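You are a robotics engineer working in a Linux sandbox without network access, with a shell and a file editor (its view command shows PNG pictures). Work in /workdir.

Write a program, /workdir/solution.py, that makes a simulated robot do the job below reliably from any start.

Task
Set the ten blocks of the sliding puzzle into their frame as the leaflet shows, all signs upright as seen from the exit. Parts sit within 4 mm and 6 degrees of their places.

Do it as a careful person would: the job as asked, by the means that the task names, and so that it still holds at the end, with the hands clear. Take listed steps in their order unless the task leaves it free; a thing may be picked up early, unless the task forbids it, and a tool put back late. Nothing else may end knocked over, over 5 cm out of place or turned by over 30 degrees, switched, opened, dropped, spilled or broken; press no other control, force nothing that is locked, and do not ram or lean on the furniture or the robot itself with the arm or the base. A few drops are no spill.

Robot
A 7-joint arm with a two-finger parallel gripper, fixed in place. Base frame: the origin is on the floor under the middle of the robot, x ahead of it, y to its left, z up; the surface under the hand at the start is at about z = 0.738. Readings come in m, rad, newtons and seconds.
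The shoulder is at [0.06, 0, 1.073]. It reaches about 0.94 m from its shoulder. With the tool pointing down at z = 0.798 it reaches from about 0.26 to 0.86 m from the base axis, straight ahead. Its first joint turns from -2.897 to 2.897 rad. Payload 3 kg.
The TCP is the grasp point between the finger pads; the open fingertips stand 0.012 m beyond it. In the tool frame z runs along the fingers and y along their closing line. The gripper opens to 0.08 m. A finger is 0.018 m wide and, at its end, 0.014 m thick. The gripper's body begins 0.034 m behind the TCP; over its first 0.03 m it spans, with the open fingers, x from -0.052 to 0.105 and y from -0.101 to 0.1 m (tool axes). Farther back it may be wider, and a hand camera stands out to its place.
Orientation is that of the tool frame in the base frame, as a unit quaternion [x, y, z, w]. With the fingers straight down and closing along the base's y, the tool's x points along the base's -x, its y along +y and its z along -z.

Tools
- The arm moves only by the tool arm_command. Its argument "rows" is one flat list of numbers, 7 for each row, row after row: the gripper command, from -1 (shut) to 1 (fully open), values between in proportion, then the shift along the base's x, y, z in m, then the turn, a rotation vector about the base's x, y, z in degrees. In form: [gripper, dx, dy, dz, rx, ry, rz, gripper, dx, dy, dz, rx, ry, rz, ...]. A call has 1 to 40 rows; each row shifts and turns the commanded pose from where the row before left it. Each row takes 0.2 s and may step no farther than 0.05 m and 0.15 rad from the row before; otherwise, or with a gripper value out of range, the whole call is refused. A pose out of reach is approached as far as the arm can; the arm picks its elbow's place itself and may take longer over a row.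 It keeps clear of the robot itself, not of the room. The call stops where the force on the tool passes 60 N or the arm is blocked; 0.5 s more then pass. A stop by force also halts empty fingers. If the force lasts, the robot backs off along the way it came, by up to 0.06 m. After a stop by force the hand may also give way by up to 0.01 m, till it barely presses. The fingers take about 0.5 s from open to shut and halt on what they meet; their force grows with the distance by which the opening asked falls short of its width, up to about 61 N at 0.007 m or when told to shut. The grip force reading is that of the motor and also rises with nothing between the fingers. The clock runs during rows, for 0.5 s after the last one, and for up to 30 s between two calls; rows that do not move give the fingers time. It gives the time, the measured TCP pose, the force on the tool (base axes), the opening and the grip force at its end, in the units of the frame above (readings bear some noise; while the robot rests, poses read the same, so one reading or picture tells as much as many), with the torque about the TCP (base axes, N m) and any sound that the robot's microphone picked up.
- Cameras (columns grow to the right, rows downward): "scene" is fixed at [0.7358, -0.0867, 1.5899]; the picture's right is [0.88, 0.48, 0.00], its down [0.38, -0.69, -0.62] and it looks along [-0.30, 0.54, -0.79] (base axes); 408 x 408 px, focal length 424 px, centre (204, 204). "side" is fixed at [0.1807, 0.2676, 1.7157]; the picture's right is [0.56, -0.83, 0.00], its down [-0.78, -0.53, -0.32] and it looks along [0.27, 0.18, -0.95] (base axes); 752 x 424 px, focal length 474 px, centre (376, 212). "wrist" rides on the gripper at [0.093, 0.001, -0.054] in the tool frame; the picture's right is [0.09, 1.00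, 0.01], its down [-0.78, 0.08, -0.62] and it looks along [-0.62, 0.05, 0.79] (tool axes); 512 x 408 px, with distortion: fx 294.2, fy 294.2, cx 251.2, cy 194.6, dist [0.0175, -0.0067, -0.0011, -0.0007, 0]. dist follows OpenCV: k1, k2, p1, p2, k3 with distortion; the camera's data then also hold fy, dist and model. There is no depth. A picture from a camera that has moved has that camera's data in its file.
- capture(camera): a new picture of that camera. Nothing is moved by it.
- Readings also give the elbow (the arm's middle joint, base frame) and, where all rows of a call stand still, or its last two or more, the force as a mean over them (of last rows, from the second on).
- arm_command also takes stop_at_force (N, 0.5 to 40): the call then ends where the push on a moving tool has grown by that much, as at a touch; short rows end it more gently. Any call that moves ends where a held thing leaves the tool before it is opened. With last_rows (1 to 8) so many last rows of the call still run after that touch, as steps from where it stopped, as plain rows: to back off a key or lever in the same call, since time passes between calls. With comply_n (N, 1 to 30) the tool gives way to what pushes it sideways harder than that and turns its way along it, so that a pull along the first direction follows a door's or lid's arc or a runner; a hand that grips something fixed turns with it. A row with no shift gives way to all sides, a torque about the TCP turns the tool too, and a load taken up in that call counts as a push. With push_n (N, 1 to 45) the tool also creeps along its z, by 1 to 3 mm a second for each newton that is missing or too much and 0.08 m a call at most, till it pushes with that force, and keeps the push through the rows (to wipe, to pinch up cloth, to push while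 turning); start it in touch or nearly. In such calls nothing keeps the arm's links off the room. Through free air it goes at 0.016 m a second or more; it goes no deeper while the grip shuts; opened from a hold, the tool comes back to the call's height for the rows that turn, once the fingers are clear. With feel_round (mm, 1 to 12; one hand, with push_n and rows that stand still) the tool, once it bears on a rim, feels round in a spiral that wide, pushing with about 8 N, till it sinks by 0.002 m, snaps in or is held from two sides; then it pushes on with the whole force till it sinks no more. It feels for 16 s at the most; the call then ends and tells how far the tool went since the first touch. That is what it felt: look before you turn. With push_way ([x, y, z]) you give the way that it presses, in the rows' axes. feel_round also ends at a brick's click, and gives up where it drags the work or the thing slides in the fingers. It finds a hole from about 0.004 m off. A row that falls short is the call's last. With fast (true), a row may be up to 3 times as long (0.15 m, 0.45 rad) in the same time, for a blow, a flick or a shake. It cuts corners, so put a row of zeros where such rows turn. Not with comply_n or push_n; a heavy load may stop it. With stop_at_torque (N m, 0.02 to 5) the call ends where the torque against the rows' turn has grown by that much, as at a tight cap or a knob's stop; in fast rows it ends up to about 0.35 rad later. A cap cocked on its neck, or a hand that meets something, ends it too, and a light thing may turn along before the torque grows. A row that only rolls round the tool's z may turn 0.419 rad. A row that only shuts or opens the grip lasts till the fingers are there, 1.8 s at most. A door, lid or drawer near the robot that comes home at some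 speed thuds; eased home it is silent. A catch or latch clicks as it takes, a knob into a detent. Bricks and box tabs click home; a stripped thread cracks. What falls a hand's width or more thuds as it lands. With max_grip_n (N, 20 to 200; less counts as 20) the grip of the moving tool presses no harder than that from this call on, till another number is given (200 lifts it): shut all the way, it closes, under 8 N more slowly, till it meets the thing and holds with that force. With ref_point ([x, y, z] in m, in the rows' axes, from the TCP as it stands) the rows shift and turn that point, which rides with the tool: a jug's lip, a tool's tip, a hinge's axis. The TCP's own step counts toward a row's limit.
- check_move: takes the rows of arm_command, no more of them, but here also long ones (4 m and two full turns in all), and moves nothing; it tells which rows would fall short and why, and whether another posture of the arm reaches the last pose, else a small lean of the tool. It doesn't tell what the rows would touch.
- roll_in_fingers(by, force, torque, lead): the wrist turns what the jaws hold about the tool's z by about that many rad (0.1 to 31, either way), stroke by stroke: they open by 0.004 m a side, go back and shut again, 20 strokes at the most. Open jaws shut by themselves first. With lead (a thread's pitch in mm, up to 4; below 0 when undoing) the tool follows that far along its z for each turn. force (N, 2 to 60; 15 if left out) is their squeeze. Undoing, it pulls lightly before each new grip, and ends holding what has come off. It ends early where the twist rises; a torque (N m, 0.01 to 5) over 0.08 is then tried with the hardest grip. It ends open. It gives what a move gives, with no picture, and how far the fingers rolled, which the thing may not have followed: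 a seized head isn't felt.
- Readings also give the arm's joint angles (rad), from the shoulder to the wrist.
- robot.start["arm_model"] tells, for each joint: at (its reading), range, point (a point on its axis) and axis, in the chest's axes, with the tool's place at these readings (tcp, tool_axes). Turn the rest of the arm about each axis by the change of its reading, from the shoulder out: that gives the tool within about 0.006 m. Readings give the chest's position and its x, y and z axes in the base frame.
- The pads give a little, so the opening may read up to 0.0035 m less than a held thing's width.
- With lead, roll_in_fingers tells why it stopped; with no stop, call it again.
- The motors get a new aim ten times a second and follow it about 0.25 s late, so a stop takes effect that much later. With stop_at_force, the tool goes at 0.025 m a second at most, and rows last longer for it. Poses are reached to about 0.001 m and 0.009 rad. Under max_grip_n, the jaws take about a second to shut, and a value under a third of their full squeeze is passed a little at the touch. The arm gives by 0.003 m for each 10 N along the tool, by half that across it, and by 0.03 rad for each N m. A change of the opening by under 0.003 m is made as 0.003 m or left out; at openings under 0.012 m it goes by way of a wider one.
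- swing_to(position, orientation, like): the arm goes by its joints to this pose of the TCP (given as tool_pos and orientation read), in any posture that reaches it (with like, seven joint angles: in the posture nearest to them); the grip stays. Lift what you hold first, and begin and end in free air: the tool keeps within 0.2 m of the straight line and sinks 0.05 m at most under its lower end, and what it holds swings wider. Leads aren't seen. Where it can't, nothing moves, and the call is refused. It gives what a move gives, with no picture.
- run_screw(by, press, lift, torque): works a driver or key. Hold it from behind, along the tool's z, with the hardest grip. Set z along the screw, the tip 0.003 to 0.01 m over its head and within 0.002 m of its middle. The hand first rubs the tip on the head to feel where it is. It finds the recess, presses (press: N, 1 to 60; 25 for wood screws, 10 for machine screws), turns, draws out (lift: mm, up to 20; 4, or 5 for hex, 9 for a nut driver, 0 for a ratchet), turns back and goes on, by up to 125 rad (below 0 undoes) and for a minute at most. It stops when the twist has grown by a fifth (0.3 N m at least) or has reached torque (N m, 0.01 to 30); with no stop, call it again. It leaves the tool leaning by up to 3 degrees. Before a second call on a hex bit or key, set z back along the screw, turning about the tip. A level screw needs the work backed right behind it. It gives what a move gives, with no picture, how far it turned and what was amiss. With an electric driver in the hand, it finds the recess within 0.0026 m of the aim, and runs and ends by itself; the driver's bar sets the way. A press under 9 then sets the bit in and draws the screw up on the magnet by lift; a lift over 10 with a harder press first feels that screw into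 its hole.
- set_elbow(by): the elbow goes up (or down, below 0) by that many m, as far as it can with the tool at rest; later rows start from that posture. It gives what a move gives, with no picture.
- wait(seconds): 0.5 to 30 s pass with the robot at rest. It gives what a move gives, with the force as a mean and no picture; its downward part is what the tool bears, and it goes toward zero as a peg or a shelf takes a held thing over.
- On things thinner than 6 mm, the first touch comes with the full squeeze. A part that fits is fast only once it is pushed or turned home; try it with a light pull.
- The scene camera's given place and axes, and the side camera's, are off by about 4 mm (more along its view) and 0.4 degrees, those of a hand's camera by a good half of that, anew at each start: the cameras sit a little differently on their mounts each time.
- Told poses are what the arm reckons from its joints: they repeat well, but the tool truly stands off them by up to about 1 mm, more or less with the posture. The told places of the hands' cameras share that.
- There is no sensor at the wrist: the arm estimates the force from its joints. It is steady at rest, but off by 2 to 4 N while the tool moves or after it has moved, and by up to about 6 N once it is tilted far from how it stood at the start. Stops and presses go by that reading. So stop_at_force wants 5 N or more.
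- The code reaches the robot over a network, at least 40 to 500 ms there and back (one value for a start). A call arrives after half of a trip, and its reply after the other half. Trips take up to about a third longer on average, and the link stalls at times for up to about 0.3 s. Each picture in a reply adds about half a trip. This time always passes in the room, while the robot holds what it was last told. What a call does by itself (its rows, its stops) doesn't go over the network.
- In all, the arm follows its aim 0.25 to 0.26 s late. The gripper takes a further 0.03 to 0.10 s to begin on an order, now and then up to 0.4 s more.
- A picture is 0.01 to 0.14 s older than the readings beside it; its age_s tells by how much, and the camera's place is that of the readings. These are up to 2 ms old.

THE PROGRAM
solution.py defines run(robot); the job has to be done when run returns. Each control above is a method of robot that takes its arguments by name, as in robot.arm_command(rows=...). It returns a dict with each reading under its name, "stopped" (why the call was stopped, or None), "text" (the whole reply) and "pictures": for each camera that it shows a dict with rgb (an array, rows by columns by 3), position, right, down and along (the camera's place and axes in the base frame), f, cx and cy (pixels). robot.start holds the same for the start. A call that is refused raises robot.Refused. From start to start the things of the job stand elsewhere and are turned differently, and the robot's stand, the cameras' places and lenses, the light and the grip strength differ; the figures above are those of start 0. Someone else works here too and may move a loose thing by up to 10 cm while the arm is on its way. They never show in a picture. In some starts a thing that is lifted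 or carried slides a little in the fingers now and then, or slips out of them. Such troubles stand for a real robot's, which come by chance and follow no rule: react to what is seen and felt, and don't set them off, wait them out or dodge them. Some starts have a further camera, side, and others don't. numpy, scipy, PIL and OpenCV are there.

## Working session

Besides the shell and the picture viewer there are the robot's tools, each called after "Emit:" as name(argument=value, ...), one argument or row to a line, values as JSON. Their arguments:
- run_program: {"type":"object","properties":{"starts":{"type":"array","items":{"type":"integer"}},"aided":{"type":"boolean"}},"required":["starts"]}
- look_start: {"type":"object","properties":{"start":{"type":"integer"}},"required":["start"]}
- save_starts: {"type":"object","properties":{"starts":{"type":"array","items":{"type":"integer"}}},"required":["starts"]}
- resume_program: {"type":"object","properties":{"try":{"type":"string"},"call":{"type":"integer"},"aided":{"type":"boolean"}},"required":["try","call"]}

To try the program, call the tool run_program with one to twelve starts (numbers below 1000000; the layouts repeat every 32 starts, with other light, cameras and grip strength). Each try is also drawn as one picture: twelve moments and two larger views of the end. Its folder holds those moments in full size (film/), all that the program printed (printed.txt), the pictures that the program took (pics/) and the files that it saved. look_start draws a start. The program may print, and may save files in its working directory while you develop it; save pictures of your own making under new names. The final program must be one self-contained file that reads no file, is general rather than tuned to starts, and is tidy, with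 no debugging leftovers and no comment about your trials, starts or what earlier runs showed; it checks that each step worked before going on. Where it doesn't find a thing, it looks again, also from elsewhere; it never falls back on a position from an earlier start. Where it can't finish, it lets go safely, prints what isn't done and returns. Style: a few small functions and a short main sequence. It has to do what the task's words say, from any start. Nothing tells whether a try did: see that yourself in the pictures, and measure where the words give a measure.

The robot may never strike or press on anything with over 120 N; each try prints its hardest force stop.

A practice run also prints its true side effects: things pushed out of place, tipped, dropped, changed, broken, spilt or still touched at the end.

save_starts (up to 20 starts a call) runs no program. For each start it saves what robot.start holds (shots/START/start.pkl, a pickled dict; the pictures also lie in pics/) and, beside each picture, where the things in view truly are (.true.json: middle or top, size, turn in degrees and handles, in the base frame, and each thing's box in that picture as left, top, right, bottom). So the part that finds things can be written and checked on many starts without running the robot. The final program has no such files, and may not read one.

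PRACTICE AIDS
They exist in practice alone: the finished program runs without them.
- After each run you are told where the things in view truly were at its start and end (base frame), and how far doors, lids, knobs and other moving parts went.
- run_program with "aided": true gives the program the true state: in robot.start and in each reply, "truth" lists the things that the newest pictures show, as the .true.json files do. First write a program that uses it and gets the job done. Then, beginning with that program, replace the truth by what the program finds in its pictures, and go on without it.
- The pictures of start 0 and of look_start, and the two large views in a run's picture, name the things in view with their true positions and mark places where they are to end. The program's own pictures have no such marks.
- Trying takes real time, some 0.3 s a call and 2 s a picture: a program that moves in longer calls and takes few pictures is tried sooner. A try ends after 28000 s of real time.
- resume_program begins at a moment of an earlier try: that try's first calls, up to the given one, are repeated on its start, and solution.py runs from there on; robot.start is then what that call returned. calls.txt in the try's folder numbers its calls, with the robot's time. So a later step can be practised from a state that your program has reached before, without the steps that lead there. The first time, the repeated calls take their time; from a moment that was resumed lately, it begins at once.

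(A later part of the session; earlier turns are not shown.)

```bash
cd /workdir && ls -la . src runs | head -100 && cat build.py && cat src/a_base.py
```

```text
.:
total 96
drwxr-xr-x  8 agent agent  4096 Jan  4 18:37 .
drwxr-xr-x 22 root  root   4096 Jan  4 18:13 ..
-rw-r--r--  1 agent agent   773 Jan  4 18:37 build.py
-rw-r--r--  1 agent agent  3255 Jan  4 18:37 cal.pkl
-rw-r--r--  1 agent agent  2304 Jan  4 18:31 collect1.py
-rw-r--r--  1 agent agent  2707 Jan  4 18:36 fitglyph.py
-rw-r--r--  1 agent agent  1741 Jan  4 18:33 geo.py
-rw-r--r--  1 agent agent  1895 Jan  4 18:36 glyphs.pkl
drwxr-xr-x  2 agent agent  4096 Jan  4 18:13 pics
drwxr-xr-x 14 agent agent  4096 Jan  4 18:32 runs
-rw-r--r--  1 agent agent   855 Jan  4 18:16 sheet.py
drwxr-xr-x 66 agent agent  4096 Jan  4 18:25 shots
-rw-r--r--  1 agent agent 27620 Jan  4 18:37 sol.py
-rw-r--r--  1 agent agent  2304 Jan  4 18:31 solution.py
drwxr-xr-x  2 agent agent  4096 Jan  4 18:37 src
drwxr-xr-x  3 agent agent  4096 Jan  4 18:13 start0
-rw-r--r--  1 agent agent  1713 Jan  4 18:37 t_frame.py
drwxr-xr-x  2 agent agent  4096 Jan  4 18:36 v

runs:
total 56
drwxr-xr-x 14 agent agent 4096 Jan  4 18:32 .
drwxr-xr-x  8 agent agent 4096 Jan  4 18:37 ..
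drwxr-xr-x  3 agent agent 4096 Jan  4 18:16 003_start1
drwxr-xr-x  4 agent agent 4096 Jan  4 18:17 004_start0
drwxr-xr-x  4 agent agent 4096 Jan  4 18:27 007_start0
drwxr-xr-x  4 agent agent 4096 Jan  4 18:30 008_start0
drwxr-xr-x  4 agent agent 4096 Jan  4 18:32 009_start0
drwxr-xr-x  4 agent agent 4096 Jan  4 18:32 009_start10
drwxr-xr-x  4 agent agent 4096 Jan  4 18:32 009_start13
drwxr-xr-x  4 agent agent 4096 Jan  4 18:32 009_start19
drwxr-xr-x  4 agent agent 4096 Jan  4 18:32 009_start3
drwxr-xr-x  4 agent agent 4096 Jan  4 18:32 009_start4
drwxr-xr-x  4 agent agent 4096 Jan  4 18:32 009_start6
drwxr-xr-x  4 agent agent 4096 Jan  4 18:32 009_start7

src:
total 40
drwxr-xr-x 2 agent agent  4096 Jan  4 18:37 .
drwxr-xr-x 8 agent agent  4096 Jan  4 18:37 ..
-rw-r--r-- 1 agent agent  5773 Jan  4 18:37 a_base.py
-rw-r--r-- 1 agent agent 20970 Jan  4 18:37 b_vision.py
import glob,pickle,textwrap
g=pickle.load(open('/workdir/glyphs.pkl','rb'))
t='# The signs: stroke width and the strokes\' points, in mm from the middle of the block\'s top.\nSIGNS = {\n'
for k in ('red','green','blue','yellow'):
    w,S=g[k]; parts=[' '.join(f'{x+0:.1f},{y+0:.1f}'.replace('-0.0','0.0') for x,y in s) for s in S]
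    head=f'    "{k}": ({w:.2f}, '; lines=['']
    for i,p in enumerate(parts):
        p+='' if i==len(parts)-1 else ' | '
        if len(head)+len(lines[-1])+len(p)>115: lines.append('')
        lines[-1]+=p
    t+=head+('\n'+' '*len(head)).join(f'"{l}"' for l in lines)+'),\n'
t+='}'
src=''.join(open(f).read() for f in sorted(glob.glob('/workdir/src/[a-y]_*.py'))).replace('#SIGNS#',t)
open('/workdir/sol.py','w').write(src.rstrip()+'\n')
"""Set the ten blocks of a sliding puzzle into their frame, as its leaflet shows.

The wrist camera finds the frame and the blocks by their outlines and signs. Each block is taken with a
grip that suits both where it lies and where it goes, measured in the fingers, eased in between its
neighbours and checked. Lengths are in metres and angles in radians, unless a name or comment says otherwise.
"""

import functools
import itertools
from dataclasses import dataclass, replace

import cv2
import numpy as np
from scipy import ndimage
from scipy.optimize import least_squares, minimize
from scipy.spatial.transform import Rotation

MM = 0.001
DEG = np.pi / 180

# The puzzle at scale 1. Seen from the exit, x runs to the right and y away; a sign's top is at +y.
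PITCH = 29 * MM
FLOOR = 10 * MM
RIM = 18 * MM
RAIL = 12 * MM
BLOCK_HEIGHT = 20 * MM
BEVEL = 1.0 * MM
LABEL_HALF = 29.6 * MM
HALF = {
    "frame": np.array([70.5, 85.0, 9.0]) * MM,
    "red": np.array([28.7, 28.7, 10.0]) * MM,
    "green": np.array([28.7, 14.2, 10.0]) * MM,
    "blue": np.array([14.2, 28.7, 10.0]) * MM,
    "yellow": np.array([14.2, 14.2, 10.0]) * MM,
}
COUNT = {"red": 1, "green": 1, "blue": 4, "yellow": 4}

# The leaflet's places in the order of its steps: kind of block, then x and y in cells from the frame's middle.
SLOTS = [
    ("red", 0, 1.5),
    ("green", 0, 0),
    ("blue", -1.5, 1.5), ("blue", 1.5, 1.5),
    ("blue", -1.5, -0.5), ("blue", 1.5, -0.5),
    ("yellow", -0.5, -1), ("yellow", 0.5, -1),
    ("yellow", -1.5, -2), ("yellow", 1.5, -2),
]

#SIGNS#

# Typical colours, relative to the grey of the room.
COLOURS = {
    "grey": (1.0, 1.0, 1.0), "red": (1.1, 0.40, 0.38), "green": (0.47, 0.8, 0.54), "blue": (0.47, 0.70, 1.1),
    "yellow": (1.35, 1.04, 0.42), "floor": (1.25, 1.0, 0.69), "frame": (0.6, 0.39, 0.32), "dish": (0.27, 0.53, 0.6),
}


# ---------------------------------------------------------------- geometry

def pose(position=(0, 0, 0), turn=(0, 0, 0)):
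    """The 4 x 4 matrix of a position and a rotation vector."""
    matrix = np.eye(4)
    matrix[:3, :3] = cv2.Rodrigues(np.array(turn, float))[0]
    matrix[:3, 3] = position
    return matrix


def level_pose(x, y, z, yaw):
    return pose((x, y, z), (0, 0, yaw))


def shifted(matrix, shift):
    return pose(shift) @ matrix


def apply(matrix, points):
    return np.asarray(points) @ matrix[:3, :3].T + matrix[:3, 3]


def unapply(matrix, points):
    return (np.asarray(points) - matrix[:3, 3]) @ matrix[:3, :3]


def yaw_of(matrix):
    return np.arctan2(matrix[1, 0] - matrix[0, 1], matrix[0, 0] + matrix[1, 1])


def turn_between(start, end):
    """The rotation vector, in base axes, from one pose to another."""
    return Rotation.from_matrix(end[:3, :3] @ start[:3, :3].T).as_rotvec()


def wrap(angle):
    return (angle + np.pi) % (2 * np.pi) - np.pi


def norm(vectors):
    return np.linalg.norm(vectors, axis=-1)


def unit(vectors):
    return vectors / (norm(vectors)[..., None] + 1e-12)


def lattice(*axes):
    """All combinations of the given coordinates, one to a row."""
    return np.stack(np.meshgrid(*axes, indexing="ij"), -1).reshape(-1, len(axes)).astype(float)


def box_corners(box):
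    return apply(box[0], lattice((-1, 1), (-1, 1), (-1, 1)) * box[1])


def box_distance(box, points):
    """Signed distance from points to a box, given as (pose, half sizes)."""
    over = np.abs(unapply(box[0], points)) - box[1]
    return norm(np.maximum(over, 0)) + np.minimum(over.max(-1), 0)


def screened(eye, points, boxes, margin):
    """Which points have one of the boxes between them and the eye."""
    hidden = np.zeros(len(points), bool)
    for matrix, half in boxes:
        origin = unapply(matrix, eye)
        way = unapply(matrix, points) - origin + 1e-12
        near, far = (-half - margin - origin) / way, (half + margin - origin) / way
        enter, leave = np.minimum(near, far).max(1), np.maximum(near, far).min(1)
        hidden |= (enter < leave) & (enter < 1) & (leave > 0)
    return hidden


@dataclass(eq=False)
class Body:
    """The frame or a block, with the pose of its middle and how well it matched the pictures."""
    kind: str
    pose: np.ndarray
    scale: float = 1.0
    outline_match: float = 0.0
    sign_match: float = 0.0
    spread: float = 1.0

    @property
    def centre(self):
        return self.pose[:3, 3]

    @property
    def box(self):
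        return self.pose, HALF[self.kind] * self.scale

    def world(self, points):
        return apply(self.pose, np.asarray(points) * self.scale)

    def local(self, points):
        return unapply(self.pose, points) / self.scale

    def changed(self, change):
        """A copy that is shifted and turned in its own axes and rescaled by the seven numbers."""
        return replace(self, pose=self.pose @ pose(change[:3], change[3:6]), scale=self.scale * (1 + change[6]))

    def solids(self):
        """The boxes that the body is made of."""
        if self.kind != "frame":
            return [self.box]
        x, y, z = HALF["frame"]
        parts = [((0, 0, FLOOR / 2 - z), (x, y, FLOOR / 2))]
        for side in (-1, 1):
            parts.append(((side * (x - RAIL / 2), 0, 0), (RAIL / 2, y, z)))
            parts.append(((0, side * (y - RAIL / 2), 0), (x, RAIL / 2, z)))
        return [(self.pose @ pose(np.multiply(at, self.scale)), np.multiply(half, self.scale)) for at, half in parts]


def finger_boxes(opening):
    """The two fingers in the tool frame: a tip and a thicker shank each."""
    boxes = []
    for side in (-1, 1):
        boxes.append((pose((0, side * (opening / 2 + 0.007), 0.003)), np.array([0.009, 0.007, 0.009])))
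        boxes.append((pose((0, side * (opening / 2 + 0.014), -0.022)), np.array([0.0105, 0.013, 0.016])))
    return boxes
```

```bash
cd /workdir && cat src/b_vision.py
```

```text
# ---------------------------------------------------------------- pictures

def grey_of(rgb):
    """The colour that the grey room has in a picture."""
    pixels = cv2.blur(rgb.astype(np.float32), (5, 5)).reshape(-1, 3)
    pixels = pixels[(np.ptp(pixels, axis=1) < 0.3 * pixels.max(1)) & (pixels.max(1) > 35)]
    if len(pixels) == 0:
        return np.full(3, 100.0, np.float32)
    return np.median(pixels / pixels.mean(1, keepdims=True), 0) * np.median(pixels.mean(1))


def tint(colours):
    """Colour without its brightness; it fades towards grey in the dark."""
    colours = np.asarray(colours, np.float32)
    mean = colours.mean(-1, keepdims=True)
    return (colours - mean) / (mean + 0.05)


class View:
    """A white-balanced picture with its camera and the boxes of the hand that hide part of it."""

    def __init__(self, picture, grey, colours, mount=np.eye(4), hand=()):
        self.rgb = picture["rgb"].astype(np.float32) / np.float32(grey)
        self.bright = self.rgb.mean(-1)
        self.colours, self.hand = colours, list(hand)
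        axes = np.array([picture["right"], picture["down"], picture["along"]]).T
        self.told = pose(picture["position"], Rotation.from_matrix(axes).as_rotvec())
        self.pose = self.told @ mount
        self.focal = np.array([picture["f"], picture.get("fy", picture["f"])])
        self.middle = np.array([picture["cx"], picture["cy"]]) - 0.5
        self.dist = np.array(picture.get("dist", np.zeros(5)), float)
        self.size = np.array(self.bright.shape[::-1])

    @property
    def eye(self):
        return self.pose[:3, 3]

    def pixel_size(self, point):
        return max(unapply(self.pose, point)[2], 0.02) / self.focal[0]

    def distort(self, flat):
        k1, k2, p1, p2, k3 = self.dist
        x, y = flat[..., 0], flat[..., 1]
        r2 = np.minimum(x * x + y * y, 2.0)
        gain = 1 + r2 * (k1 + r2 * (k2 + r2 * k3))
        return np.stack([x * gain + 2 * p1 * x * y + p2 * (r2 + 2 * x * x),
                         y * gain + 2 * p2 * x * y + p1 * (r2 + 2 * y * y)], -1)

    def project(self, points, camera=None):
        local = unapply(self.pose if camera is None else camera, points)
        flat = np.clip(local[..., :2] / np.maximum(local[..., 2:], 1e-4), -5, 5)
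        return self.distort(flat) * self.focal + self.middle

    def rays(self, pixels):
        seen = (np.asarray(pixels, float) - self.middle) / self.focal
        flat = seen
        for _ in range(3):
            flat = flat + seen - self.distort(flat)
        return np.concatenate([flat, np.ones_like(flat[..., :1])], -1) @ self.pose[:3, :3].T

    def on_plane(self, pixels, point, normal=(0, 0, 1)):
        rays = self.rays(pixels)
        return self.eye + rays * (np.dot(np.subtract(point, self.eye), normal) / (rays @ normal + 1e-12))[..., None]

    def inside(self, pixels, border=2):
        return ((pixels >= border) & (pixels <= self.size - 1 - border)).all(-1)

    def shows(self, points, boxes=(), margin=1.5 * MM):
        """Which points are in the picture and hidden neither by the hand nor by the boxes."""
        return self.inside(self.project(points), 4) & ~screened(self.eye, points, [*self.hand, *boxes], margin)

    def outline_mask(self, boxes):
        mask = np.zeros(self.bright.shape, np.uint8)
        for box in boxes:
            corners = box_corners(box)
            if unapply(self.pose, corners)[:, 2].min() > 0.005:
                cv2.fillConvexPoly(mask, cv2.convexHull(np.rint(self.project(corners)).astype(np.int32)), 1)
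        return mask > 0

    def labels(self):
        """For each pixel, the index of the colour that explains it best in some light or shade."""
        smooth = cv2.GaussianBlur(self.rgb, (0, 0), 0.8)
        misses = []
        for name, colour in self.colours.items():
            colour = np.float32(colour)
            shade = np.clip(smooth @ colour / (colour @ colour), *((0, 9) if name == "grey" else (0.25, 1.7)))
            misses.append(((smooth - shade[..., None] * colour) ** 2).sum(-1))
        return np.argmin(misses, 0)

    def masks(self):
        labels = self.labels()
        return {name: np.float32(labels == index) for index, name in enumerate(self.colours)}


def sample(image, pixels, outside=0.0):
    """Interpolate an image at an array of pixel positions of any shape."""
    flat = np.float32(pixels).reshape(-1, 2)
    padded = np.concatenate([flat, np.zeros((512 - len(flat) % 512, 2), np.float32)]).reshape(-1, 512, 2)
    values = cv2.remap(image, padded, None, cv2.INTER_LINEAR, borderValue=(outside,) * 3)
    return values.reshape(-1, *image.shape[2:])[:len(flat)].reshape(*np.shape(pixels)[:-1], *image.shape[2:])


def square_grid(reach, step):
    """A square of points round the origin of a plane; the first index runs along x."""
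    count = int(round(reach / step))
    line = np.arange(-count, count + 1) * step
    return lattice(line, line, [0]).reshape(len(line), len(line), 3)


def peak_of(scores):
    return np.unravel_index(np.argmax(scores), scores.shape)


# ---------------------------------------------------------------- measuring a body

@dataclass
class Marks:
    """Points of a body, each seen somewhere on a line in the picture that has the given normal."""
    view: View
    points: np.ndarray
    pixels: np.ndarray
    normals: np.ndarray
    weights: np.ndarray

    def misses(self, body, camera=None):
        return ((self.view.project(body.world(self.points), camera) - self.pixels) * self.normals).sum(-1)


def box_outline(half, eye, middle=np.zeros(3)):
    """The edges (start, end, outward normal) that bound a bevelled box as the eye sees it."""
    edges = []
    for axis in range(3):
        along = np.eye(3)[axis]
        for signs in itertools.product((-1, 1), repeat=2):
            side = np.insert(signs, axis, 0)
            corner = middle + side * (half - BEVEL)
            if np.sum(side * (eye - corner) > BEVEL) == 1:
                normal = unit(np.cross(along, corner - eye))
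                normal *= np.sign(normal @ side)
                reach = along * (half[axis] - 2 * MM)
                edges.append((corner + BEVEL * normal - reach, corner + BEVEL * normal + reach, normal))
    return edges


def frame_inner_edges(eye):
    """The edges where the frame's dark wood borders on its floor and on the exit label."""
    half = HALF["frame"]
    edges = []
    for axis, side in itertools.product((0, 1), (-1, 1)):
        inward, along = -side * np.eye(3)[axis], np.eye(3)[1 - axis]
        face = -inward * (half[axis] - RAIL)
        reach = along * (half[1 - axis] - RAIL - 6 * MM)
        if (eye - face) @ inward > 0:
            middle, normal = face + (0, 0, FLOOR - half[2]), inward
        else:
            corner = face - BEVEL * inward + (0, 0, half[2] - BEVEL)
            normal = unit(np.cross(along, corner - eye))
            normal *= np.sign(normal @ inward)
            middle = corner + BEVEL * normal
        edges.append((middle - reach, middle + reach, normal))
    for side in (-1, 1):
        middle = np.array([side * LABEL_HALF, RAIL / 2 - half[1], half[2]])
        edges.append((middle - (0, 3 * MM, 0), middle + (0, 3 * MM, 0), np.array([-side, 0.0, 0.0])))
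    return edges


def edge_stations(view, body, boxes):
    """Points along the body's visible edges, with their pixels and outward normals in the picture."""
    eye = body.local(view.eye)
    edges = box_outline(HALF[body.kind], eye) + (frame_inner_edges(eye) if body.kind == "frame" else [])
    rows = [np.zeros((0, 9))]
    for start, end, normal in edges:
        count = int(np.clip(norm(np.subtract(*view.project(body.world([start, end])))) / 4, 2, 60))
        rows.append(np.c_[np.linspace(start, end, count), np.tile([*unit(end - start), *normal], (count, 1))])
    rows = np.concatenate(rows)
    points, alongs, outs = np.split(rows[view.shows(body.world(rows[:, :3]), boxes)], 3, axis=1)
    pixels = view.project(body.world(points))
    normals = unit(view.project(body.world(points + MM * alongs)) - pixels)[:, ::-1] * (1, -1)
    outward = ((view.project(body.world(points + MM * outs)) - pixels) * normals).sum(-1)
    return points, pixels, normals * np.sign(outward)[:, None]


def edge_offsets(profiles, offsets, colour, reach):
    """Where along each colour profile the given colour ends, and how distinct that step is."""
    unlike = np.minimum(norm(tint(profiles) - tint(colour)), 0.7)
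    blur = 2 * max(1.0, reach / 6)
    steps = ndimage.gaussian_filter1d(unlike, blur, axis=1, order=1, mode="nearest") * blur * 2.5
    rough = np.argmax(steps * (1 - 0.5 * (offsets / reach) ** 2) * (np.abs(offsets) <= reach), axis=1)
    rows = np.arange(len(profiles))[:, None]
    inner = profiles[rows, rough[:, None] - np.arange(3, 7)].mean(1)
    outer = unit(profiles[rows, rough[:, None] + np.arange(3, 7)].mean(1))
    # Across the background's colour, the shadows on it have no say in where the edge is.
    across = unit(inner - (inner * outer).sum(-1, keepdims=True) * outer)
    slope = -ndimage.gaussian_filter1d((profiles * across[:, None]).sum(-1), 1.0, axis=1, order=1)
    near = rough[:, None] + np.arange(-4, 5)
    shares = np.maximum(slope[rows, near], 0) ** 3 + 1e-15
    return (shares * offsets[near]).sum(1) / shares.sum(1), steps[rows[:, 0], rough]


def edge_marks(view, body, boxes, reach):
    """Look for the body's outline within a distance of where it is expected."""
    points, pixels, normals = edge_stations(view, body, boxes)
    reach = float(np.clip(reach / view.pixel_size(body.centre), 2, 24))
    offsets = np.arange(-int(2 * reach) - 8, int(2 * reach) + 9) / 2
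    lines = pixels[:, None] + offsets[:, None] * normals[:, None]
    aside = normals[:, None, ::-1] * (1, -1)
    profiles = np.mean([sample(view.rgb, np.clip(lines + k * aside, 0, view.size - 1)) for k in range(-2, 3)], 0)
    found, strength = edge_offsets(profiles, offsets, view.colours[body.kind], reach)
    return Marks(view, points, pixels + found[:, None] * normals, normals, np.clip((strength - 0.04) / 0.08, 0, 1))


@functools.cache
def sign_image(kind):
    """The sign's ink, ten pixels to the millimetre, the first index along y."""
    width, strokes = SIGNS[kind]
    image = np.zeros((2404, 2404), np.uint8)
    for stroke in strokes.split("|"):
        points = np.array([point.split(",") for point in stroke.split()], float)
        cv2.polylines(image, [np.rint(points * 40 + 1201.5).astype(np.int32)], False, 255, round(width * 40))
    image = cv2.resize(np.float32(image) / 255, (601, 601), interpolation=cv2.INTER_AREA)
    return -image if kind == "yellow" else image


@functools.cache
def blurred_sign(kind, tenths):
    return cv2.GaussianBlur(sign_image(kind), (0, 0), max(tenths, 1))


def sign_at(kind, points, blur):
    """How much brighter than the block's paint its sign is at points of its top."""
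    return sample(blurred_sign(kind, min(round(blur * 1e4), 20)), points[..., :2] * 1e4 + 300)


def sign_reach(kind):
    return (22 if kind == "red" else 11.5) * MM


def sign_marks(view, block, boxes, reach):
    """Match the block's sign near where it is expected. Gives marks and the correlation, or None if unseen."""
    top, up = block.world((0, 0, BLOCK_HEIGHT / 2)), block.pose[:3, 2]
    area = block.world(lattice((-1, 0, 1), (-1, 0, 1), [0]) * sign_reach(block.kind) + (0, 0, BLOCK_HEIGHT / 2))
    if unit(view.eye - top) @ up < 0.25 or view.shows(area, boxes, 0).mean() < 0.7:
        return None
    corners = view.project(area)
    low = np.maximum(corners.min(0), 0).astype(int)
    high = np.minimum(corners.max(0) + 1, view.size).astype(int)
    pixels = np.stack(np.meshgrid(np.arange(low[0], high[0]), np.arange(low[1], high[1])), -1).astype(float)
    spots = view.on_plane(pixels, top, up)
    points = block.local(spots)
    used = (np.abs(points[..., :2]) < sign_reach(block.kind)).all(-1)
    used &= view.shows(spots.reshape(-1, 3), boxes, 0.5 * MM).reshape(used.shape)
    if used.sum() < 60 or min(used.shape) < 5:
        return None
    size = view.pixel_size(top)
    ink = cv2.GaussianBlur(sign_at(block.kind, points, 0.5 * size), (0, 0), 0.6)
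    pad = int(np.clip(reach / size, 1, 20))
    window = np.pad(view.bright, pad, "edge")[low[1]:high[1] + 2 * pad, low[0]:high[0] + 2 * pad]
    scores = cv2.matchTemplate(window, ink, cv2.TM_CCOEFF_NORMED, mask=np.float32(used))
    scores = np.nan_to_num(scores, posinf=0, neginf=0)
    shift = np.array(peak_of(scores)[::-1]) - pad
    slopes = np.stack(np.gradient(ink)[::-1], -1)[used]
    seen, expected, pixels = sample(view.bright, pixels[used] + shift), ink[used], pixels[used] + shift
    terms = np.c_[expected, np.ones(len(seen)), pixels - pixels.mean(0)]
    lighting = np.linalg.lstsq(terms, seen, rcond=None)[0]
    steep = norm(slopes) > 0.35 * norm(slopes).max()
    slide = np.clip((terms @ lighting - seen)[steep] / max(lighting[0], 0.02) / norm(slopes[steep]), -1.5, 1.5)
    normals = unit(slopes[steep])
    weights = norm(slopes[steep]) ** 2
    weights *= min(len(weights) / 2, 80) / (weights.sum() + 1e-9) * (scores.max() > 0.5)
    return Marks(view, points[used][steep], pixels[steep] + slide[:, None] * normals, normals, weights), scores.max()


def best_change(body, marks, freedom, change, softness):
    """Robust least squares for the change of a body, which is expected to be within `freedom`."""
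    free = np.flatnonzero(freedom)
    weights = np.concatenate([mark.weights for mark in marks])

    def misses(trial):
        moved = body.changed(trial)
        return np.concatenate([mark.misses(moved) for mark in marks])

    start = misses(change)
    slopes = np.array([(misses(change + 1e-5 * np.eye(7)[index]) - start) / 1e-5 for index in free]).T
    prior, step = np.diag(freedom[free] ** -2.0), np.zeros(len(free))
    for width in np.geomspace(3 * softness, softness, 6):
        trust = weights / (1 + ((start + slopes @ step) / width) ** 2) ** 2
        normal = slopes.T @ (trust[:, None] * slopes) + prior
        step = np.linalg.solve(normal, -slopes.T @ (trust * start) - prior @ change[free])
    return change + np.eye(7)[free].T @ step, np.sqrt(np.linalg.eigvalsh(np.linalg.inv(normal)[:2, :2]).max())


def freedom(shift=0.01, height=0.0, lean=0.0, yaw=0.2, scale=0.0):
    return np.array([shift, shift, height, lean, lean, yaw, scale])


def fit(body, views, free, boxes=(), reaches=(4, 2, 1, 1)):
    """Refine a body's pose in the views, searching within the given reaches (mm) in turn."""
    change, moved = np.zeros(7), body
    for reach in reaches:
        edges = [edge_marks(view, moved, boxes, reach * MM) for view in views]
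        signs = [sign_marks(view, moved, boxes, reach * MM) for view in views if body.kind != "frame"]
        signs = [sign for sign in signs if sign]
        softness = max(1.5, 0.6 * reach * MM / min(view.pixel_size(body.centre) for view in views))
        change, spread = best_change(body, edges + [sign[0] for sign in signs], free, change, softness)
        moved = body.changed(change)
    hits = np.concatenate([(np.abs(mark.misses(moved)) < 1.5) & (mark.weights > 0) for mark in edges])
    sign_match = max((sign[1] for sign in signs), default=0.0)
    return replace(moved, outline_match=hits.sum() / max(len(hits), 8), sign_match=sign_match, spread=spread)


def calibrate_mount(sightings, frame, table):
    """Solve for the wrist camera's true place on its bracket, and for the frame, from several sightings."""
    marks = [edge_marks(view, seen, boxes, MM) for view, seen, boxes in sightings]
    marks = [replace(mark, weights=mark.weights * (np.abs(mark.misses(sighting[1])) < 1.5))
             for mark, sighting in zip(marks, sightings)]
    units = np.array([2.5 * MM] * 3 + [0.25 * DEG] * 3 + [0.02, 0.02, 0.02, 0.1, 0.1])

    def unpack(numbers):
        numbers = numbers * units
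        return pose(numbers[:3], numbers[3:6]), frame.changed([*numbers[6:9], 0, 0, *numbers[9:]])

    def residuals(numbers):
        mount, body = unpack(numbers)
        seen = [0.25 * np.sqrt(mark.weights) * mark.misses(body, mark.view.told @ mount) for mark in marks]
        return np.concatenate([*seen, numbers, [(body.world((0, 0, FLOOR - RIM / 2))[2] - table) / (0.1 * MM)]])

    mount, body = unpack(least_squares(residuals, np.zeros(11)).x)
    worst = max(np.average(np.abs(mark.misses(body, mark.view.told @ mount)), weights=mark.weights + 1e-9)
                for mark in marks)
    return mount, body, worst


# ---------------------------------------------------------------- finding things

def frame_pattern(grid, yaw):
    """Weights over a grid for the frame's rails, for the inside, and for a band round the outside."""
    over = (np.abs(unapply(level_pose(0, 0, 0, yaw), grid))[..., :2] - HALF["frame"][:2]).max(-1)
    zones = (over < 0) & (over > -RAIL), over < -RAIL - 8 * MM, (over > 10 * MM) & (over < 22 * MM)
    return [np.float32(zone / zone.sum()) for zone in zones]


def search_frame(view, middle, reach, table, scale):
    """The likeliest place of the frame near a point, with its exit at either end, and a score up to 1."""
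    step = 3 * MM * scale
    ground = square_grid(reach + 0.12, step) + (*middle[:2], table + 0.9 * RIM * scale)
    pixels = view.project(ground)
    wood = sample(view.masks["frame"], pixels)
    filling = sample(view.masks["floor"] + 0.8 * sum(view.masks[kind] for kind in COUNT), pixels)
    best = (-1.0, None, None)
    for yaw in np.arange(0, np.pi, 5 * DEG):
        rails, inside, outside = frame_pattern(square_grid(0.135, 3 * MM), yaw)
        rim = cv2.filter2D(wood, -1, rails - inside - outside / 2, borderType=cv2.BORDER_CONSTANT)
        core = cv2.filter2D(filling, -1, inside - outside / 2, borderType=cv2.BORDER_CONSTANT)
        scores = np.sqrt(np.maximum(rim, 0) * np.maximum(core, 0)) * (norm(ground[..., :2] - middle[:2]) < reach)
        if scores.max() > best[0]:
            best = (scores.max(), ground[peak_of(scores)], yaw)
    score, (x, y, _), yaw = best
    return Body("frame", level_pose(x, y, table + scale * RIM / 2, yaw), scale), score


def exit_evidence(view, frame, boxes):
    """Above 0 if the bright label is at the end of the frame that is taken for its exit, below 0 if opposite."""
    evidence = 0.0
    for end in (-1, 1):
        spots = [frame.world(lattice(np.r_[xs, -xs] * MM, [end * (HALF["frame"][1] - RAIL / 2)], [RIM / 2]))
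                 for xs in (np.arange(14, 26), np.arange(36, 56))]
        label, rail = [sample(view.bright, view.project(points[view.shows(points, boxes)])) for points in spots]
        if min(len(label), len(rail)) >= 8:
            evidence -= end * np.clip(np.median(label) / (np.median(rail) + 0.02) - 1.6, -0.6, 0.6)
    return evidence


def search_sign(view, kind, plane, reach, scale, yaws):
    """The best match of a block's sign near the origin of a plane. Gives the correlation and the block."""
    step = sign_reach(kind) / 14
    ground = square_grid(sign_reach(kind) + reach, step)
    seen = sample(cv2.GaussianBlur(view.bright, (0, 0), max(0.3, 0.4 * step / view.pixel_size(plane[:3, 3]))),
                  view.project(apply(plane, ground * scale)))
    grid = square_grid(sign_reach(kind), step)
    disc = np.float32(norm(grid) < 1.08 * sign_reach(kind))
    blur = np.hypot(0.5 * step, 0.7 * view.pixel_size(plane[:3, 3]))
    best = (-1.0, None)
    for yaw in yaws:
        ink = sign_at(kind, unapply(level_pose(0, 0, 0, yaw), grid), blur)
        scores = np.nan_to_num(cv2.matchTemplate(seen, ink, cv2.TM_CCOEFF_NORMED, mask=disc), posinf=0, neginf=0)
        if scores.max() > best[0]:
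            x, y, _ = ground[tuple(np.add(peak_of(scores), len(grid) // 2))] * scale
            best = (scores.max(), Body(kind, plane @ level_pose(x, y, -scale * BLOCK_HEIGHT / 2, yaw), scale))
    return best


def colour_spots(view, kind, height, scale, known):
    """Points of a level plane that show a patch of a block's colour which the known boxes do not explain."""
    step = 2 * MM
    mask = view.masks[kind] * ~ndimage.binary_dilation(view.outline_mask(known), iterations=2)
    pixels = np.argwhere(ndimage.binary_opening(mask))[:, ::-1]
    spots = view.on_plane(pixels, (0, 0, height))
    spots = spots[(norm(spots - view.eye) < 0.6) & (view.rays(pixels)[:, 2] < 0)]
    if len(spots) == 0:
        return []
    lines = [np.arange(low - 0.03, high + 0.03, step) for low, high in zip(spots.min(0)[:2], spots.max(0)[:2])]
    ground = lattice(*lines, [height]).reshape(len(lines[0]), -1, 3)
    radius = HALF[kind][:2].min() * scale
    patch = cv2.morphologyEx(sample(mask, view.project(ground)), cv2.MORPH_CLOSE, np.ones((7, 7)))
    cover = cv2.GaussianBlur(patch, (0, 0), 0.7 * radius / step)
    found = []
    while cover.max() > 0.33 and len(found) < 12:
        found.append(ground[peak_of(cover)])
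        cover[norm(ground - found[-1]) < 1.5 * radius] = 0
    return found
```

```bash
cd /workdir && cat collect1.py geo.py sheet.py t_frame.py
```

```text
import numpy as np, pickle
from scipy.spatial.transform import Rotation as Rot
def run(robot):
    s=robot.start; w=s['pictures']['wrist']
    S={'o':s,'g':1.0,'p':np.array(s['tool_pos']),'R':Rot.from_quat(s['orientation'])}; T=s['truth']; log=[]; moves=[]
    cp=S['R'].inv().apply(w['position']-S['p']); CA=S['R'].inv().apply(np.array([w['right'],w['down'],w['along']]))
    def ori(yaw,tilt=0): return Rot.from_euler('z',yaw,degrees=True)*Rot.from_euler('y',180-tilt,degrees=True)
    def go(p,R):
        d=np.array(p)-S['p']; r=(R*S['R'].inv()).as_rotvec()
        n=int(max(np.linalg.norm(d)/0.03,np.linalg.norm(r)/0.14))+1
        o=S['o']=robot.arm_command(rows=[1,*(d/n),*np.degrees(r/n)]*n); S['p']=np.array(p);S['R']=R
        moves.append((S['p'],R.as_matrix(),n,o['joint angles'],o['tool_pos']))
        if o['stopped']:
            print(o['stopped']); S['p']=np.array(o['tool_pos']); S['R']=Rot.from_quat(o['orientation'])
    def cap(tag,c='wrist'):
        o=robot.capture(camera=c); log.append((tag,o['pictures'][c],o['truth'],{k:v for k,v in S['o'].items() if k!='pictures'}))
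    def view(t,dist,dyaw,tilt,tag):
        az=np.degrees(np.arctan2(t[1],t[0]-0.06)); R=ori(az+dyaw,tilt)
        ray=CA[2]-0.2*CA[1]; ray/=np.linalg.norm(ray)
        go(np.array(t)-R.apply(cp+ray*dist),R); cap(tag)
    get=lambda n:[t for t in T if n in t['name']]
    F=get('frame')[0]; z=F['foot_top_z'][0]
    c=np.mean([t['centre'] for t in get('block')]+[F['centre']]*3,0)
    u=c-[0.06,0,c[2]]; u/=np.linalg.norm(u); v=np.array([-u[1],u[0],0])
    view(c,0.42,0,0,'over'); view(c-0.12*u,0.36,0,-18,'over'); view(c+0.17*v,0.38,25,-5,'over'); view(c-0.17*v,0.38,-25,-5,'over')
    for dy,ti,di in [(0,-15,0.25),(65,-10,0.22),(0,0,0.19),(-70,-10,0.22),(-140,-15,0.24)]: view(F['centre'],di,dy,ti,'frame')
    view(c-0.12*u,0.3,-30,-18,'over')
    for nm in ('red','green','blue','yellow'):
        B=min(get(nm),key=lambda t:np.linalg.norm(t['centre']-(c-0.15*u)))
        if np.hypot(B['centre'][0]-0.06,B['centre'][1])<0.66 and (B['centre']-c)@v<0.15:
            view(B['centre'],0.16,0,-25,nm); view(B['centre'],0.15,-60,-15,nm)
    go([0.06+0.5*u[0],0.5*u[1],1.0],ori(np.degrees(np.arctan2(u[1],u[0])),20)); cap('leaf')
    pickle.dump((log,moves,{k:v for k,v in s.items()}),open('log.pkl','wb'))
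import numpy as np, cv2, json, glob, pickle
def KD(p):
    K=np.array([[p['f'],0,p['cx']],[0,p.get('fy',p['f']),p['cy']],[0,0,1.]]); return K,np.array(p.get('dist',np.zeros(5)),float)
def axes(p): return np.array([p['right'],p['down'],p['along']],float)
def rays(p,uv):
    K,D=KD(p); n=cv2.undistortPoints(np.array(uv,float).reshape(-1,1,2),K,D).reshape(-1,2)
    return np.c_[n,np.ones(len(n))]@axes(p)
def onz(p,uv,z):
    r=rays(p,uv); c=np.array(p['position']); return c+r*((z-c[2])/r[:,2:3])
def proj(p,X):
    K,D=KD(p); c=(np.asarray(X,float)-p['position'])@axes(p).T
    x=c[...,0]/c[...,2]; y=c[...,1]/c[...,2]; r=x*x+y*y
    k=1+D[0]*r+D[1]*r*r+D[4]*r**3
    xd=x*k+2*D[2]*x*y+D[3]*(r+2*x*x); yd=y*k+D[2]*(r+2*y*y)+2*D[3]*x*y
    return np.stack([K[0,0]*xd+K[0,2],K[1,1]*yd+K[1,2]],-1)
def truth(s):
    T={}
    for f in glob.glob(f'/workdir/shots/{s}/pics/*.true.json'):
        for t in json.load(open(f))['things']: T[(t['name'],tuple(t['centre']))]=t
    return list(T.values())
def tri(ps,uvs):
    A=np.zeros((3,3));b=np.zeros(3)
    for p,uv in zip(ps,uvs):
        r=rays(p,[uv])[0]; r/=np.linalg.norm(r); M=np.eye(3)-np.outer(r,r); A+=M; b+=M@p['position']
    return np.linalg.solve(A,b)
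def logs(pat='runs/009_start*'):
    return {int(f.split('start')[1].split('/')[0]):pickle.load(open(f,'rb')) for f in sorted(glob.glob('/workdir/'+pat+'/log.pkl'))}
def rect(p,c,yaw,w,h,res):
    xs=(np.arange(int(round(w/res)))+.5)*res-w/2; ys=h/2-(np.arange(int(round(h/res)))+.5)*res
    X,Y=np.meshgrid(xs,ys); a=np.radians(yaw)
    P=np.stack([c[0]+X*np.cos(a)-Y*np.sin(a),c[1]+X*np.sin(a)+Y*np.cos(a),X*0+c[2]],-1)
    uv=(proj(p,P)-0.5).astype(np.float32)
    return cv2.remap(p['rgb'],uv[...,0],uv[...,1],cv2.INTER_CUBIC)
import pickle, numpy as np, cv2, sys
def load(s): return pickle.load(open(f'shots/{s}/start.pkl','rb'))
def grid(ims, n):
    h=max(i.shape[0] for i in ims); w=max(i.shape[1] for i in ims)
    r=(len(ims)+n-1)//n
    o=np.zeros((r*h,n*w,3),np.uint8)
    for k,i in enumerate(ims): o[k//n*h:k//n*h+i.shape[0],k%n*w:k%n*w+i.shape[1]]=i
    return o
def save(p,im): cv2.imwrite(p,im[...,::-1])
if __name__=='__main__':
    for a in range(0,24,12):
        ims=[]
        for s in range(a,a+12):
            im=load(s)['pictures']['scene']['rgb'].copy()
            cv2.putText(im,str(s),(5,20),0,0.7,(255,255,0),2); ims.append(im)
        save(f'v/scene{a}.png',grid(ims,4))
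    for s in range(24):
        d=load(s); print(s,d['tool_pos'],d['chest position'],{c:(p['rgb'].shape[:2],p['f'],p['position'].round(2).tolist()) for c,p in d['pictures'].items()})
import time, numpy as np, pickle
from geo import logs
from sol import *
np.set_printoptions(suppress=True,precision=2,linewidth=200)
CAL={}
for s,(log,mv,st) in logs().items():
    T=st['truth']; F=[t for t in T if 'frame' in t['name']][0]; z=F['foot_top_z'][0]; sc=(F['size'][0]+F['size'][1])/0.311
    grey=grey_of(log[0][1]['rgb'])
    def mk(l,mount=np.eye(4)):
        o=l[3]; tool=pose(o['tool_pos'],Rotation.from_quat(o['orientation']).as_rotvec())
        return View(l[1],grey,dict(COLOURS),mount,[(tool@m,h) for m,h in finger_boxes(o['gripper_width'])])
    boxes=[Body(t['name'].split()[1],level_pose(*t['centre'],t['yaw']*DEG),sc).box for t in T if 'block' in t['name']]
    t0=time.time()
    v=mk(log[0]); fr,score=search_frame(v,np.array(F['centre'])+.05,0.35,0.738,1.0)
    fr=fit(fr,[v],freedom(height=.01,scale=.05),boxes,(8,4,2,1))
    ev=exit_evidence(v,fr,boxes)
    if ev<0: fr=fr.changed([0,0,0,0,0,np.pi,0])
    print(s,round(score,2),round(ev,2),(fr.centre-F['centre'])*1000,yaw_of(fr.pose)/DEG-F['yaw'],fr.scale/sc,fr.outline_match,time.time()-t0)
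    S=[]
    for l in log[4:9]:
        v=mk(l); f=fit(fr,[v],freedom(height=.01,lean=.005),boxes,(8,4,2,1)); S.append((v,f,boxes))
    m,b,w=calibrate_mount(S,fr,z+0.01*sc)
    print('   match',np.array([x[1].outline_match for x in S]),'mount',m[:3,3]*1000,turn_between(np.eye(4),m)/DEG,'err',(b.centre-F['centre'])*1000,round(b.scale/sc,4),round(w,2))
    R=[]
    for l in log[4:9]:
        f=fit(b,[mk(l,m)],freedom(height=.002),boxes); R.append([*((f.centre-b.centre)*1000),(yaw_of(f.pose)-yaw_of(b.pose))/DEG])
    print('   ',np.array(R).T.round(2).tolist())
    CAL[s]=(m,b.pose,b.scale,grey)
pickle.dump(CAL,open('cal.pkl','wb'))
```

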